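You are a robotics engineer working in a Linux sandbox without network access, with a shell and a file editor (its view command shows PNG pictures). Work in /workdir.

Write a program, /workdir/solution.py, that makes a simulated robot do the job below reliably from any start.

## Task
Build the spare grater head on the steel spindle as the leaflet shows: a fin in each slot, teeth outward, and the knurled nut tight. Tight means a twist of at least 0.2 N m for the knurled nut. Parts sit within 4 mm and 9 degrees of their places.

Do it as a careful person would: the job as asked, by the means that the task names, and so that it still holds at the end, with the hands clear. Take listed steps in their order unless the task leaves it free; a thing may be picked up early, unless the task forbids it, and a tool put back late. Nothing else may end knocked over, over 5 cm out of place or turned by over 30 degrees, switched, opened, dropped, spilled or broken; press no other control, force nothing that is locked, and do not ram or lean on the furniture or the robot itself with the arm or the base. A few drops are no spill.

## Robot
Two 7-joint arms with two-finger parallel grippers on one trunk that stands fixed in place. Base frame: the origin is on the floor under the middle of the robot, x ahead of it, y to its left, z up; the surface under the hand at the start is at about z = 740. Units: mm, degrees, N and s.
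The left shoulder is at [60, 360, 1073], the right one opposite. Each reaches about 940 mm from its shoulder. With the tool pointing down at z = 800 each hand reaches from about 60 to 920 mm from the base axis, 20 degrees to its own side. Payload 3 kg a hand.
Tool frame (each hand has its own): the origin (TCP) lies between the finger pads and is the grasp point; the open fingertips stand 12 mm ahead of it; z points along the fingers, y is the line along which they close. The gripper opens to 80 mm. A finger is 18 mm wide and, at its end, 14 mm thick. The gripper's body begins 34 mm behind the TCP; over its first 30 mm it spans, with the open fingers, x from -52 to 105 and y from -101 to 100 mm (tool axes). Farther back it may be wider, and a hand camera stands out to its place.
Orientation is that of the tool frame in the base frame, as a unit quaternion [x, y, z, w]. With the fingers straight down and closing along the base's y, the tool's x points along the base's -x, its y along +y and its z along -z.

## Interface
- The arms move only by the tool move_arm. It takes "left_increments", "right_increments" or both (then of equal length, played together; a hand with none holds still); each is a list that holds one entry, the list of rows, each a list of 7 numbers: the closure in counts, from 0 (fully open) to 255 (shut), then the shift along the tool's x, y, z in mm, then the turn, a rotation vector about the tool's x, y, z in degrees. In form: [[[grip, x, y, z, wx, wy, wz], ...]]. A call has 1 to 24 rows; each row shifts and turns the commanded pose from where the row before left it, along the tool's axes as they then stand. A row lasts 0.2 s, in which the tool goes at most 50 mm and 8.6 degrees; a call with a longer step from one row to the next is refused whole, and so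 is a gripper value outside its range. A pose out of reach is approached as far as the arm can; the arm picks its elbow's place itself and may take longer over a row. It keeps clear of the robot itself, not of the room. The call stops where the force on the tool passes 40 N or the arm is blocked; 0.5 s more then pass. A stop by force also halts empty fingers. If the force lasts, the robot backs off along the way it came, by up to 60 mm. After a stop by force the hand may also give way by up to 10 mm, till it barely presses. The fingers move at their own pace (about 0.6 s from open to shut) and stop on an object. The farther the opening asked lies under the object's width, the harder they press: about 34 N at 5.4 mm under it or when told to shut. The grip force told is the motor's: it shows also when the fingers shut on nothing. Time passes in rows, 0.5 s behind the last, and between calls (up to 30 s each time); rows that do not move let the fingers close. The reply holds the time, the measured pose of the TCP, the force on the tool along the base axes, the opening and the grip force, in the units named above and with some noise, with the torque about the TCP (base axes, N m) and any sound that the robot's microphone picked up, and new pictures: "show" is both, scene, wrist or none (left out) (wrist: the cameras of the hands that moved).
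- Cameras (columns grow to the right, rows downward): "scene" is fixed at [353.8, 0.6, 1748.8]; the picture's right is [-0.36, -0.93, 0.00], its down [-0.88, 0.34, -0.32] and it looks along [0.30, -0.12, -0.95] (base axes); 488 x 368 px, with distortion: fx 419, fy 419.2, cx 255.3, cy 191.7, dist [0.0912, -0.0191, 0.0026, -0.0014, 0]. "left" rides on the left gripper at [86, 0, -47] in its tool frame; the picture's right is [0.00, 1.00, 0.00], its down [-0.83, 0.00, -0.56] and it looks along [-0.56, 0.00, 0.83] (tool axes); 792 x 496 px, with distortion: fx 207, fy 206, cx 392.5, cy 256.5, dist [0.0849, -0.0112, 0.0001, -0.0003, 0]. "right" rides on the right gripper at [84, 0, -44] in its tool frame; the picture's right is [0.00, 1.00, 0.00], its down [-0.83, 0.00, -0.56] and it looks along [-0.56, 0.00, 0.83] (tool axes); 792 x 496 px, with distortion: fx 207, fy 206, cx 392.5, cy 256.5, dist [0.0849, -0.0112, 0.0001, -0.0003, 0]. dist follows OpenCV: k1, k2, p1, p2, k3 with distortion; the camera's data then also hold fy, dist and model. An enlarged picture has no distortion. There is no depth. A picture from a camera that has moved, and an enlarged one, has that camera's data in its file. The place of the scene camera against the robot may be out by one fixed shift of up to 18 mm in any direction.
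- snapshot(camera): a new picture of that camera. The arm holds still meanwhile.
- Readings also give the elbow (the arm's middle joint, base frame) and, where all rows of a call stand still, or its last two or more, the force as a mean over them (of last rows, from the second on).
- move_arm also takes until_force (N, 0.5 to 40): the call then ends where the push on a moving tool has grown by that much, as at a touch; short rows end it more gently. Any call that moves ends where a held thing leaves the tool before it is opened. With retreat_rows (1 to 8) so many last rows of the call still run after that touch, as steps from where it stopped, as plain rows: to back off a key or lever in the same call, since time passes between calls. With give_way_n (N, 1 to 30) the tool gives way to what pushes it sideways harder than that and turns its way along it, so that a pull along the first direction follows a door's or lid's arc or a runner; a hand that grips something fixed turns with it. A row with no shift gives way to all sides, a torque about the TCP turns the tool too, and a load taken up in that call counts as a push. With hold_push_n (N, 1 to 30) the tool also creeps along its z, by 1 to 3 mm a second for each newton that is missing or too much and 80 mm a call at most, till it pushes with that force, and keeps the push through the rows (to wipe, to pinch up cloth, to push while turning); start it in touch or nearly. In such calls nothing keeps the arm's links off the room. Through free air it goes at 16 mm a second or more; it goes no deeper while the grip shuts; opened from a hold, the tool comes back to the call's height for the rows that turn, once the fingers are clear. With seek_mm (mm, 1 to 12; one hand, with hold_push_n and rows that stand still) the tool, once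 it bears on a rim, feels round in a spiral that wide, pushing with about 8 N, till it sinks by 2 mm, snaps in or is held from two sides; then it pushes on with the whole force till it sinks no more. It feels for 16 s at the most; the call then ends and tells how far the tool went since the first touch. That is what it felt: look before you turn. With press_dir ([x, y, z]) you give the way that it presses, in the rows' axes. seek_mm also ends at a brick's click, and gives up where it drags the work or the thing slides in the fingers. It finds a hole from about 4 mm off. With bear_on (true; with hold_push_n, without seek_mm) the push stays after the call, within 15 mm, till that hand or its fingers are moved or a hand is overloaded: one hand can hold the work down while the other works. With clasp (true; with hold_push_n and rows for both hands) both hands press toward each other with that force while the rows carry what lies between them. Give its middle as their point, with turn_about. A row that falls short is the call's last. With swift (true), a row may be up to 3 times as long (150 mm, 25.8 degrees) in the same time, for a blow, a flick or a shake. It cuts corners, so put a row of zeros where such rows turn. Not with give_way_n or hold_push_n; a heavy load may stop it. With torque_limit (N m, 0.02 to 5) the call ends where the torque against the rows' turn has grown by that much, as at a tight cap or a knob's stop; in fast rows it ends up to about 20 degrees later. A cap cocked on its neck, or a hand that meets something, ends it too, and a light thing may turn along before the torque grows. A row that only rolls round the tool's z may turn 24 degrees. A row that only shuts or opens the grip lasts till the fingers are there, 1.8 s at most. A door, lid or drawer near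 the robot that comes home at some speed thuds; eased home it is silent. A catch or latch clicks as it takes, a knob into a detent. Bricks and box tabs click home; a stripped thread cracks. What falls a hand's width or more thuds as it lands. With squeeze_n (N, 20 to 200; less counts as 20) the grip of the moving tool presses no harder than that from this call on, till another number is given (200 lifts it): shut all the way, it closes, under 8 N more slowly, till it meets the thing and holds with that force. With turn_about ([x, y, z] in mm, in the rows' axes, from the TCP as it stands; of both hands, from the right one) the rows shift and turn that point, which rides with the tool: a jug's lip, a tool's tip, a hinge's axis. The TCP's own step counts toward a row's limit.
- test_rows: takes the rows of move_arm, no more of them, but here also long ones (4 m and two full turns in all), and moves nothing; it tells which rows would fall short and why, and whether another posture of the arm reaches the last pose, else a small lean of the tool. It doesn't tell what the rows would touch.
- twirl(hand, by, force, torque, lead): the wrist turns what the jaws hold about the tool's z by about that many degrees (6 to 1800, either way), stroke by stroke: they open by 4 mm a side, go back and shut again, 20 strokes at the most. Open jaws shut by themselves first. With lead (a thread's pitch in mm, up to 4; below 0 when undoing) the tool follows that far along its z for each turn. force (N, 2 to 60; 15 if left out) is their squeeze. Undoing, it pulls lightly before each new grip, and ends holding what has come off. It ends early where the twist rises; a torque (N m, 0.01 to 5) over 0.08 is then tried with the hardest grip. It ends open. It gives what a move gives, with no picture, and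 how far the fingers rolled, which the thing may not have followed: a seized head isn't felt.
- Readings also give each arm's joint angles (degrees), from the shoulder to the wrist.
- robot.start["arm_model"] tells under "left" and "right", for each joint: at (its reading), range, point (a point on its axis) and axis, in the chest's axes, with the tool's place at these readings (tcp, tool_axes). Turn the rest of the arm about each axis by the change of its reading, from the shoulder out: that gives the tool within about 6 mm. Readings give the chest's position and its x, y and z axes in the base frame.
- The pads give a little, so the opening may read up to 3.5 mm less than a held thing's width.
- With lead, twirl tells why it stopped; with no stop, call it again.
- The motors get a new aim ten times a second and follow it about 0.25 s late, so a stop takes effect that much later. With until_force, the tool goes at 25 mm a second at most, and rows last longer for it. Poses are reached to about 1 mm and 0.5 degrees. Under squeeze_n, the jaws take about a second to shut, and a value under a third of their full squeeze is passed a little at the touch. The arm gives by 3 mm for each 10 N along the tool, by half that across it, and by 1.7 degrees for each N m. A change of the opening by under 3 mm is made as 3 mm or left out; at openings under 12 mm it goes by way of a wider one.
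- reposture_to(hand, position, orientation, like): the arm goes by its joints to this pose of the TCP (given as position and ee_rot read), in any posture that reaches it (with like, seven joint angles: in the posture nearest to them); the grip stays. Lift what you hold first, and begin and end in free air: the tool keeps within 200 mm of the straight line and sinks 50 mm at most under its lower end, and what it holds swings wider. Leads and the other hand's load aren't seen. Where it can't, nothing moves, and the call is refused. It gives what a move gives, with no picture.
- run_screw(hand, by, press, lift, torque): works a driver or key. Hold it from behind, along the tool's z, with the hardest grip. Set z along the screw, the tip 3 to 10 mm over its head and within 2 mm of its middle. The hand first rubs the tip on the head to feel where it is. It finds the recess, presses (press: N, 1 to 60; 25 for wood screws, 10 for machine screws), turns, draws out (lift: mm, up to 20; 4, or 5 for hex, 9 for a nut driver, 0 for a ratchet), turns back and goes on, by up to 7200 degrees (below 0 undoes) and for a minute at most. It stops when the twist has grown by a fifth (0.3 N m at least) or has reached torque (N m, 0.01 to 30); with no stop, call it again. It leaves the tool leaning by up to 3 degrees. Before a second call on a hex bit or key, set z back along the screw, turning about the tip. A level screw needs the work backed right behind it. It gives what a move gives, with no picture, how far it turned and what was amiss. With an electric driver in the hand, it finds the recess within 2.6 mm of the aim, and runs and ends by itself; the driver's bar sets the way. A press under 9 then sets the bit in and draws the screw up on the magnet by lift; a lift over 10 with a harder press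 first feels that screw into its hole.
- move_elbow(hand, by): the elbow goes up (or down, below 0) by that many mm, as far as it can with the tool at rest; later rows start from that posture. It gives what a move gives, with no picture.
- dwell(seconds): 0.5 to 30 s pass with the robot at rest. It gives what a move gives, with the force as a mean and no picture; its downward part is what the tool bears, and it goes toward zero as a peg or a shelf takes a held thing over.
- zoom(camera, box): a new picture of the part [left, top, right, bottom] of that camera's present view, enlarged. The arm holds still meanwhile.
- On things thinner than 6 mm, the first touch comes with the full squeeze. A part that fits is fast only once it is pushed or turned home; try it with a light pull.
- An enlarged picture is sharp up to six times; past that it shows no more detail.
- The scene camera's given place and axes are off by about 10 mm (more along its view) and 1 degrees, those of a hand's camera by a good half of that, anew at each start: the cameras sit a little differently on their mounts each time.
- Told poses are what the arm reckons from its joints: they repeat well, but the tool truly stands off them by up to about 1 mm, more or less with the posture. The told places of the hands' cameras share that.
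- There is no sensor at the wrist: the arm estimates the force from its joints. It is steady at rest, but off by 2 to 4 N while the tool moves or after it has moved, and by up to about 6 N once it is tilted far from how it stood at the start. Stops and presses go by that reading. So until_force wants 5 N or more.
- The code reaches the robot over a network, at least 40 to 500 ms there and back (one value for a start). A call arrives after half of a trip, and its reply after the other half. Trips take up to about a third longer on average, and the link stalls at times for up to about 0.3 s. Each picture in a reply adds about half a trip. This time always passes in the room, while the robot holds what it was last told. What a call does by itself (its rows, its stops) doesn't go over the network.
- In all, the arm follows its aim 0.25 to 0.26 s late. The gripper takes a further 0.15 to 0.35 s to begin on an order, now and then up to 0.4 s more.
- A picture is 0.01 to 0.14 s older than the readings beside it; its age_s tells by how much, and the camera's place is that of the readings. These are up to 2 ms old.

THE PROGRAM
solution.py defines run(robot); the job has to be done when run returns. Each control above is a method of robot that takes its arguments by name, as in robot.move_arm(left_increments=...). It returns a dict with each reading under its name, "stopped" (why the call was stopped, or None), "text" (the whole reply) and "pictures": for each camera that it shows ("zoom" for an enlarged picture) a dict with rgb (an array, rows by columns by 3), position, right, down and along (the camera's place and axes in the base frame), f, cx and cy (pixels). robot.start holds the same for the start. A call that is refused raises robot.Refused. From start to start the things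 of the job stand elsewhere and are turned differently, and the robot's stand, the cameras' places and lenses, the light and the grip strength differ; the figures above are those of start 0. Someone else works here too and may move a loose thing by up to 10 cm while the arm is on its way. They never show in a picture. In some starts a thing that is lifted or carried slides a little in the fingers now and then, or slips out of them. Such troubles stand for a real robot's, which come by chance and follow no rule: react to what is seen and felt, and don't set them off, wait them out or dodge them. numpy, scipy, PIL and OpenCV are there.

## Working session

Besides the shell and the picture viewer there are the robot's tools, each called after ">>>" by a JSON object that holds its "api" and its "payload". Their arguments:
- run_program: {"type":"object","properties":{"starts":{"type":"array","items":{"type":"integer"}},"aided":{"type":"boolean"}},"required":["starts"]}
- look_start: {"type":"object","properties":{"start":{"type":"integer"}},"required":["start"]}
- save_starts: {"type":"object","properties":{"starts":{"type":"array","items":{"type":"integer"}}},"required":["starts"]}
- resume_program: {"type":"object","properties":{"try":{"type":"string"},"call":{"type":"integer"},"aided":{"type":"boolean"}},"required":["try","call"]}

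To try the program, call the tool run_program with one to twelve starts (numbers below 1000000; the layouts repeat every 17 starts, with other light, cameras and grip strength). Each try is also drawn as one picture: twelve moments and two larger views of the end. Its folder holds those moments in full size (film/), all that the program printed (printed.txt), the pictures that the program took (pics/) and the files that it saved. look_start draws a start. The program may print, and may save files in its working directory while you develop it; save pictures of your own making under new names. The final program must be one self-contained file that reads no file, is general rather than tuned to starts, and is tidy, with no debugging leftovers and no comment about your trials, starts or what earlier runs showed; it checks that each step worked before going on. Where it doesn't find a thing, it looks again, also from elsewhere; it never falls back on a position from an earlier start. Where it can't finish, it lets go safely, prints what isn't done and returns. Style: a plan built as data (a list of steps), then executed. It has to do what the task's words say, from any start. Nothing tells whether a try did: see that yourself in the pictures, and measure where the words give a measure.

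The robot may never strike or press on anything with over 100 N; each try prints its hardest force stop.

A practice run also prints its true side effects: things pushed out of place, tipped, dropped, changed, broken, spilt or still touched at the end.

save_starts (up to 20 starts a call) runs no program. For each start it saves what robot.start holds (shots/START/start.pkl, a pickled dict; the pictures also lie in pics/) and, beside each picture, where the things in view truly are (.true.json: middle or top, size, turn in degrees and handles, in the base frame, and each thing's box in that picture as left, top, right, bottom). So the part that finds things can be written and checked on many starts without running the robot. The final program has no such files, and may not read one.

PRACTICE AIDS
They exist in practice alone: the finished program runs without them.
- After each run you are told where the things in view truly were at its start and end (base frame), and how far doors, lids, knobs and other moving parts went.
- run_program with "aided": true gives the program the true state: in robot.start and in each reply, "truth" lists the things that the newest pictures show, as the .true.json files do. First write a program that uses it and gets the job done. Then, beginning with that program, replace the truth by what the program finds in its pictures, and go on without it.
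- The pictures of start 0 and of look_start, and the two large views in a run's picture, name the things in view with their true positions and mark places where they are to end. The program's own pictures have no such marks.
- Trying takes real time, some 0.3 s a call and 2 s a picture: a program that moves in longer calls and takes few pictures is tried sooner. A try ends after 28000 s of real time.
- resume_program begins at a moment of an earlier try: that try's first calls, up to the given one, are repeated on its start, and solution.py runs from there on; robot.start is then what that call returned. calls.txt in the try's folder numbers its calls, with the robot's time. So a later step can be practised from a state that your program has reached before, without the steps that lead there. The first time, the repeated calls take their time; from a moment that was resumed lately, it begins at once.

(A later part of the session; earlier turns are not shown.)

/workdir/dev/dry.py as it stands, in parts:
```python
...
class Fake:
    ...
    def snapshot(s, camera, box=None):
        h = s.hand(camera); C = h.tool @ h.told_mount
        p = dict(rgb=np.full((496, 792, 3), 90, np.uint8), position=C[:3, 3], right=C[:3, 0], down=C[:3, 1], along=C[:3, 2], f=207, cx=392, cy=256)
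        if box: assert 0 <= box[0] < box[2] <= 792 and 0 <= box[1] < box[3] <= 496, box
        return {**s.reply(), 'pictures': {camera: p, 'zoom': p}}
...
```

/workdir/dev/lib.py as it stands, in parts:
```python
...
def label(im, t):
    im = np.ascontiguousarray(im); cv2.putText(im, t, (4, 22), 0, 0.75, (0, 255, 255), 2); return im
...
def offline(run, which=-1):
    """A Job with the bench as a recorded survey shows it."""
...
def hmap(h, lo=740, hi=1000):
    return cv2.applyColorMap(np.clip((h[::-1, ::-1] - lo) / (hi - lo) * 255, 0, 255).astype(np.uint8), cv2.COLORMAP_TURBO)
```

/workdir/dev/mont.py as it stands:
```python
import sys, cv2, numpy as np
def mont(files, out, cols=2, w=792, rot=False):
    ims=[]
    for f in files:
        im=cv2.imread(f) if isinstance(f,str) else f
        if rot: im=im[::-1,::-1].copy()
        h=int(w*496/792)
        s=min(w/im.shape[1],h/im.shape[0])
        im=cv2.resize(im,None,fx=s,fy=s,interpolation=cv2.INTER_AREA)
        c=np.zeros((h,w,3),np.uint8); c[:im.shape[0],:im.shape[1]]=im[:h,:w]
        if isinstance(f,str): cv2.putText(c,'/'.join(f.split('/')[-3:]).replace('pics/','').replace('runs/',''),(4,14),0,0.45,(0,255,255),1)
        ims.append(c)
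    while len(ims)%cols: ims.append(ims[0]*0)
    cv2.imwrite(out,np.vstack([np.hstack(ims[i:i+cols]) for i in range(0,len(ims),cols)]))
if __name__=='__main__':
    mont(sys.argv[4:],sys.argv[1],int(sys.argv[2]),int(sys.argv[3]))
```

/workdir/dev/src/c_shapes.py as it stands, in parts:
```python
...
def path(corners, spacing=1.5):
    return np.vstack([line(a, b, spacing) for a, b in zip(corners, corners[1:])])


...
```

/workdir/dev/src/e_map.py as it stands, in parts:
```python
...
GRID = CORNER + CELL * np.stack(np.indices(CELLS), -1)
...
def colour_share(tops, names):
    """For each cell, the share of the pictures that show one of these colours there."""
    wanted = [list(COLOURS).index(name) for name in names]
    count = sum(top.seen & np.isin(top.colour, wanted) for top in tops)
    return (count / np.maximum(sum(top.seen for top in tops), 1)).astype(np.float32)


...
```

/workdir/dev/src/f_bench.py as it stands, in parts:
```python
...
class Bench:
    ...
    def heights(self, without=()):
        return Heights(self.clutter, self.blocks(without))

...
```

View /workdir/runs/034_start26/film.png

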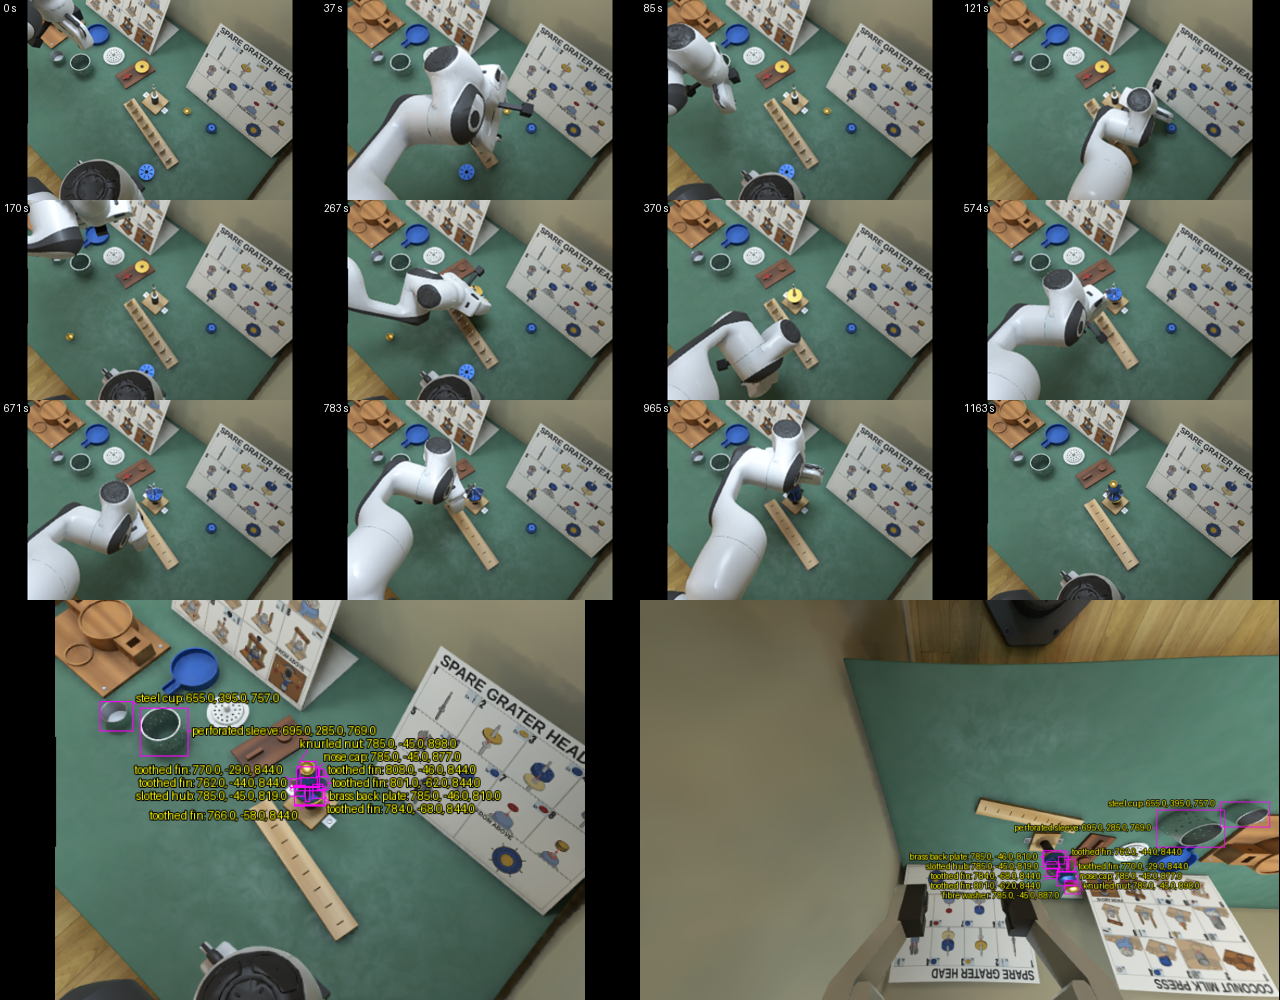

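```bash
cd /workdir; sed -n '/== find the spindle/,/== put on the brass plate/p' runs/034_start26/log.txt | cut -c1-200; python3 - <<'E'
import pickle,glob,numpy as np
np.set_printoptions(precision=1,suppress=True)
for s in range(17):
    st=pickle.load(open(f'shots/{s}/start.pkl','rb')); print(s, st['chest position'], st['right_elbow'], st['right_position'], st['left_position'])
print(st['arm_model']['right'])
E
grep -h '^at right' runs/0{22,25,28,34}_start*/log.txt | python3 -c "
import sys,re,numpy as np
J=np.array([eval(re.findall(r'\[.*?\]',l)[1]) for l in sys.stdin]); print(len(J)); print(np.percentile(J,[0,1,5,50,95,99,100],axis=0).round())"
```

```text
== find the spindle
chose a view of the spindle's stand right [690.75  45.77 976.12 -41.6    0.  ] clear 16 of 4 strain 0.94
at right [690.75  45.77 976.12 -41.6    0.  ] [28.6, 43.0, 6.1, 68.8, -4.3, 68.7, 76.2] 53.80
chose a view of the spindle's stand right [ 600.91 -120.22  989.02   23.4    -8.  ] clear 16 of 4 strain 0.73
at right [ 600.91 -120.22  989.02   23.4    -8.  ] [13.5, 9.2, 10.6, 122.0, -2.7, 40.9, 2.5] 59.10
chose a view of the spindle's stand right [ 776.92 -177.95  976.12   88.4     0.  ] clear 16 of 4 strain 0.92
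at right [ 776.92 -177.95  976.12   88.4     0.  ] [5.8, 40.2, 12.0, 74.1, -8.6, 66.2, -70.0] 63.70
chose a view of the spindle's stand right [749.51 -63.61 976.12  33.4    0.  ] clear 16 of 4 strain 0.94
at right [749.51 -63.61 976.12  33.4    0.  ] [17.5, 43.4, 8.8, 68.4, -6.5, 68.9, -7.1] 68.60
stand right [ -0.09  -0.01  -0.03   0.     0.04  -0.04 785.02 -45.06 739.09  -0.13] 0.85 4
chose a view of the spindle's stand left [798.24  94.06 970.11 -94.19   0.  ] clear 16 of 4 strain 0.98
at left [798.24  94.06 970.11 -94.19   0.  ] [13.6, 55.4, 12.6, 48.7, -10.5, 77.3, -70.9] 80.10
chose a view of the spindle's stand left [606.55  58.1  982.01 -29.19  -8.  ] clear 16 of 4 strain 0.72
at left [606.55  58.1  982.01 -29.19  -8.  ] [18.7, 15.1, 10.7, 114.9, -4.2, 42.2, 2.8] 85.10
chose a view of the spindle's stand left [ 669.96 -124.35  970.11   35.81    0.  ] clear 16 of 4 strain 0.97
at left [ 669.96 -124.35  970.11   35.81    0.  ] [35.7, 51.7, 4.9, 54.3, -3.9, 74.2, 75.8] 89.90
chose a view of the spindle's stand left [740.96 -26.52 970.11 -19.19   0.  ] clear 16 of 4 strain 0.98
at left [740.96 -26.52 970.11 -19.19   0.  ] [25.3, 54.1, 8.3, 50.6, -6.6, 75.9, 12.8] 95.40
stand left [ -0.    -0.1    0.13  -0.09  -0.01  -0.02 785.65 -45.15 740.23   0.07] 0.77 4
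== make room round the knurled nut
chose the knurled nut right [ 838.35 -168.44  757.17  195.     20.  ] clear 10 of 156 strain 0.93
elbow -69.80 -41.27
at right [ 838.35 -168.44  847.17  195.     20.  ] [3.6, 54.2, 13.3, 76.6, -17.5, 31.2, -171.9] 115.20
found knurled nut [ 839.46 -166.76  739.71] 0.00 0.87
   settle [0.2  0.79 0.88]
   settle [-0.2   0.29 -0.12]
shut 25.90 41.70 [ -4.04  -0.01  17.46  19.85 165.08] [ 837.6 -167.8  757.3] 124.10
chose a free place right [467.5   88.94 772.03 -30.    19.85] clear 16 of 73 strain 0.76
elbow 59.38 59.38
elbow 77.11 46.94
at right [467.5   88.94 772.03 -30.    19.85] [53.5, 40.6, -9.9, 106.3, 37.6, 45.4, 46.2] 140.20
== make room round the nose cap
== put on the brass plate
0 [0.0, -0.3, 1073.0] [163.1, -351.0, 1382.9] [623.2, -310.1, 1055.2] [659.5, 165.5, 1144.0]
1 [-0.0, 0.2, 1073.0] [4.0, -352.9, 1394.8] [465.1, -405.3, 1075.1] [502.9, 127.0, 1081.1]
2 [0.2, -0.0, 1073.0] [114.0, -344.8, 1395.1] [574.6, -244.6, 1103.1] [547.3, 147.2, 1069.3]
3 [0.0, -0.0, 1073.0] [91.0, -355.0, 1398.0] [565.5, -328.3, 1123.5] [533.3, 187.1, 1106.7]
4 [0.1, 0.1, 1073.0] [66.8, -354.1, 1399.0] [528.3, -317.7, 1075.7] [577.7, 223.3, 1122.0]
5 [-0.3, 0.0, 1073.1] [21.0, -355.0, 1396.9] [474.2, -266.3, 1069.5] [638.4, 192.2, 1089.4]
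6 [0.1, 0.0, 1072.9] [148.9, -347.8, 1387.0] [614.0, -284.4, 1086.2] [629.1, 202.4, 1132.8]
7 [0.2, 0.1, 1073.3] [-17.1, -356.1, 1390.0] [446.1, -310.4, 1077.6] [626.6, 200.0, 1133.0]
8 [-0.0, 0.1, 1073.1] [88.0, -359.1, 1397.9] [540.7, -351.5, 1046.3] [666.0, 176.2, 1072.8]
9 [0.0, -0.2, 1072.9] [69.1, -349.0, 1398.8] [520.7, -251.3, 1074.1] [615.3, 131.0, 1073.0]
10 [-0.3, -0.1, 1073.0] [52.2, -350.0, 1399.0] [499.8, -254.6, 1059.2] [654.7, 173.8, 1053.7]
11 [0.1, -0.1, 1072.9] [113.0, -361.9, 1395.1] [566.6, -384.9, 1047.0] [637.5, 167.6, 1069.9]
12 [0.0, 0.1, 1073.0] [-34.0, -356.1, 1386.0] [443.9, -316.9, 1149.7] [606.5, 176.1, 1142.6]
13 [-0.2, -0.1, 1073.0] [43.0, -354.0, 1398.9] [516.4, -285.8, 1151.5] [536.5, 168.2, 1059.9]
14 [-0.1, 0.1, 1072.8] [64.0, -352.9, 1400.1] [537.7, -323.9, 1124.9] [406.4, 56.1, 1110.0]
15 [0.1, 0.0, 1073.0] [16.0, -356.1, 1397.0] [461.3, -249.8, 1056.8] [505.7, 215.1, 1072.7]
16 [-0.2, 0.2, 1073.1] [146.1, -344.8, 1388.1] [618.5, -261.4, 1150.0] [550.3, 164.2, 1144.6]
{'at': [5.88, 0.92, 4.17, 105.68, -0.09, 73.42, 10.13], 'range': [[-164.0, 164.0], [-99.0, 99.0], [-164.0, 164.0], [6.0, 174.0], [-164.0, 164.0], [-33.0, 179.0], [-209.0, 119.0]], 'point': [[60.0, -360.0, 0.0], [60.0, -360.0, 0.0], [65.0, -359.5, 316.0], [146.3, -345.1, 314.6], [531.8, -276.7, 284.0], [531.8, -276.7, 284.0], [618.4, -261.3, 177.0]], 'axis': [[0.0, 0.0, 1.0], [-0.1025, 0.9947, 0.0], [0.016, 0.0016, 0.9999], [-0.1746, 0.9846, 0.0012], [0.9436, 0.1676, -0.2856], [-0.175, 0.9846, -0.0003], [-0.0003, -0.0004, -1.0]], 'slides': [False, False, False, False, False, False, False], 'tcp': [618.4, -261.4, 77.0], 'tool_axes': [[-1.0, 0.0009, 0.0003], [0.0008, 1.0, -0.0004], [-0.0003, -0.0004, -1.0]]}
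584
[[ -24.  -18.  -93.   37.  -64.    4. -197.]
 [  -4.   -7.  -23.   40.  -57.   21. -194.]
 [   4.   -2.  -18.   60.  -35.   29. -165.]
 [  20.   30.    5.   99.   -3.   54.   -1.]
 [  45.   56.   21.  138.   23.   84.   78.]
 [  55.   66.   27.  154.   53.   85.   91.]
 [  89.   77.   34.  165.   76.   96.  118.]]
```

```bash
cd /workdir; cat > solution.py <<'E'
def run(robot):
    print(robot.start['text'][:1500])
    import cv2
    cv2.imwrite('s.png', robot.snapshot(camera='scene')['pictures']['scene']['rgb'][:, :, ::-1])
E
```

```text
(no output)
```

>>> {"api": "resume_program", "payload": {"try": "034_start26", "call": 111}}

```text
start 26: the program ran to its end; ended at 154 s after 1 calls; force stops 0; side effects: none; picture: runs/035_start26/film.png
truly, at the start (base frame, mm): brass back plate middle [862.0, 104.0, 760.0], turned -11.0 degrees; slotted hub middle [564.0, -212.0, 747.0], turned -70.0 degrees; toothed fin middle [704.0, 15.0, 772.0], turned 167.0 degrees; toothed fin middle [695.0, -22.0, 772.0], turned 167.0 degrees; toothed fin middle [686.0, -59.0, 772.0], turned 167.0 degrees; toothed fin middle [678.0, -96.0, 772.0], turned 167.0 degrees; toothed fin middle [669.0, -133.0, 772.0], turned 167.0 degrees; toothed fin middle [661.0, -170.0, 772.0], turned 167.0 degrees; toothed fin middle [652.0, -207.0, 772.0], turned 167.0 degrees; toothed fin middle [644.0, -244.0, 772.0], turned 167.0 degrees; nose cap middle [850.0, -280.0, 749.0], turned -51.0 degrees; fibre washer middle [788.0, 118.0, 759.0], turned -11.0 degrees; knurled nut middle [840.0, -166.0, 750.0], turned -159.0 degrees; perforated sleeve middle [695.0, 285.0, 769.0], turned 0.0 degrees; steel spindle middle [785.0, -45.0, 825.0], turned -90.0 degrees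; drain disc middle [825.0, 240.0, 755.0], turned 0.0 degrees
truly, at the end (base frame, mm): brass back plate middle [862.0, 104.0, 760.0], turned -11.0 degrees; slotted hub middle [564.0, -212.0, 747.0], turned -70.0 degrees; toothed fin middle [704.0, 15.0, 772.0], turned 167.0 degrees; toothed fin middle [695.0, -22.0, 772.0], turned 167.0 degrees; toothed fin middle [686.0, -59.0, 772.0], turned 167.0 degrees; toothed fin middle [678.0, -96.0, 772.0], turned 167.0 degrees; toothed fin middle [669.0, -133.0, 772.0], turned 167.0 degrees; toothed fin middle [661.0, -170.0, 772.0], turned 167.0 degrees; toothed fin middle [652.0, -207.0, 772.0], turned 167.0 degrees; toothed fin middle [644.0, -244.0, 772.0], turned 167.0 degrees; nose cap middle [850.0, -280.0, 749.0], turned -51.0 degrees; fibre washer middle [788.0, 118.0, 759.0], turned -11.0 degrees; knurled nut middle [465.0, 91.0, 750.0], turned -23.0 degrees; steel cup middle [655.0, 395.0, 757.0], turned 0.0 degrees; perforated sleeve middle [695.0, 285.0, 769.0], turned 0.0 degrees; fin holder middle [680.0, -116.0, 747.0], turned -103.0 degrees
clock: 154.0
left_position: [470.9, 368.7, 1098.2]
left_ee_rot: [0.002, 1.0, -0.001, -0.003]
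left_wrist_force: [0.8, -0.1, 0.1]
left_wrist_torque: [-0.06, 0.12, -0.08]
left_opening: 80.1
left_gripper_force: 0.0
left_joint angles: [3.0, -25.0, -3.8, 140.1, -1.7, 65.2, 0.0]
left_elbow: [0.9, 368.0, 1394.2]
right_position: [494.0, -324.4, 1095.7]
right_ee_rot: [-0.002, 1.0, -0.004, -0.001]
right_wrist_force: [1.3, -0.4, 0.3]
right_wrist_torque: [0.11, 0.18, -0.05]
right_opening: 42.0
right_gripper_force: 0.1
right_joint angles: [36.0, -23.4, -28.4, 136.3, -12.5, 65.3, 14.7]
right_elbow: [36.1, -426.1, 1391.9]
right joints allow a turn about the tool's z of: [110.0, -260.0]
the right forearm leant on something, up to 38 N
chest position: [-0.1, 0.0, 1073.0]
chest axes: [[1.0, 0.0, 0.0001], [0.0, 1.0, -0.0001], [-0.0001, 0.0001, 1.0]]
hardest press of base, trunk or arm so far: 37 N
stops so far: 2
stopped in row 1 (right hand): the arm was blocked (forearm on something outside); the commanded pose is now the measured one
```

```bash
cd /workdir; export OMP_NUM_THREADS=1; python3 - <<'E'
import sys; sys.path.insert(0,'dev')
from lib import *
ims=[]
for r in ('034_start26','034_start27','028_start19','028_start21','028_start22','028_start23'):
    job,V=offline('runs/'+r,0); b=job.bench
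    cloth=colour_share(b.tops,['table'])>0.9
    e=[GRID[i,np.argmax(cloth[i])][1] for i in (100,150,200,250)]
    print(r,b.places['stand'][:2,3],'edge y at x=450..750',e)
    ims.append(label(hmap(b.heights().widened[...,0],740,1100),r))
mont(ims,'tmp/m.png',3,600)
E
```

```text
034_start26 [786. -46.] edge y at x=450..750 [np.float64(-520.0), np.float64(-514.0), np.float64(-514.0), np.float64(-514.0)]
034_start27 [636. -44.] edge y at x=450..750 [np.float64(-518.0), np.float64(-518.0), np.float64(-516.0), np.float64(-516.0)]
028_start19 [732. -44.] edge y at x=450..750 [np.float64(-514.0), np.float64(-512.0), np.float64(-512.0), np.float64(-510.0)]
028_start21 [684. -44.] edge y at x=450..750 [np.float64(-522.0), np.float64(-512.0), np.float64(-510.0), np.float64(-510.0)]
028_start22 [686. -44.] edge y at x=450..750 [np.float64(-522.0), np.float64(-510.0), np.float64(-510.0), np.float64(-508.0)]
028_start23 [684. -46.] edge y at x=450..750 [np.float64(-514.0), np.float64(-514.0), np.float64(-514.0), np.float64(-514.0)]
```

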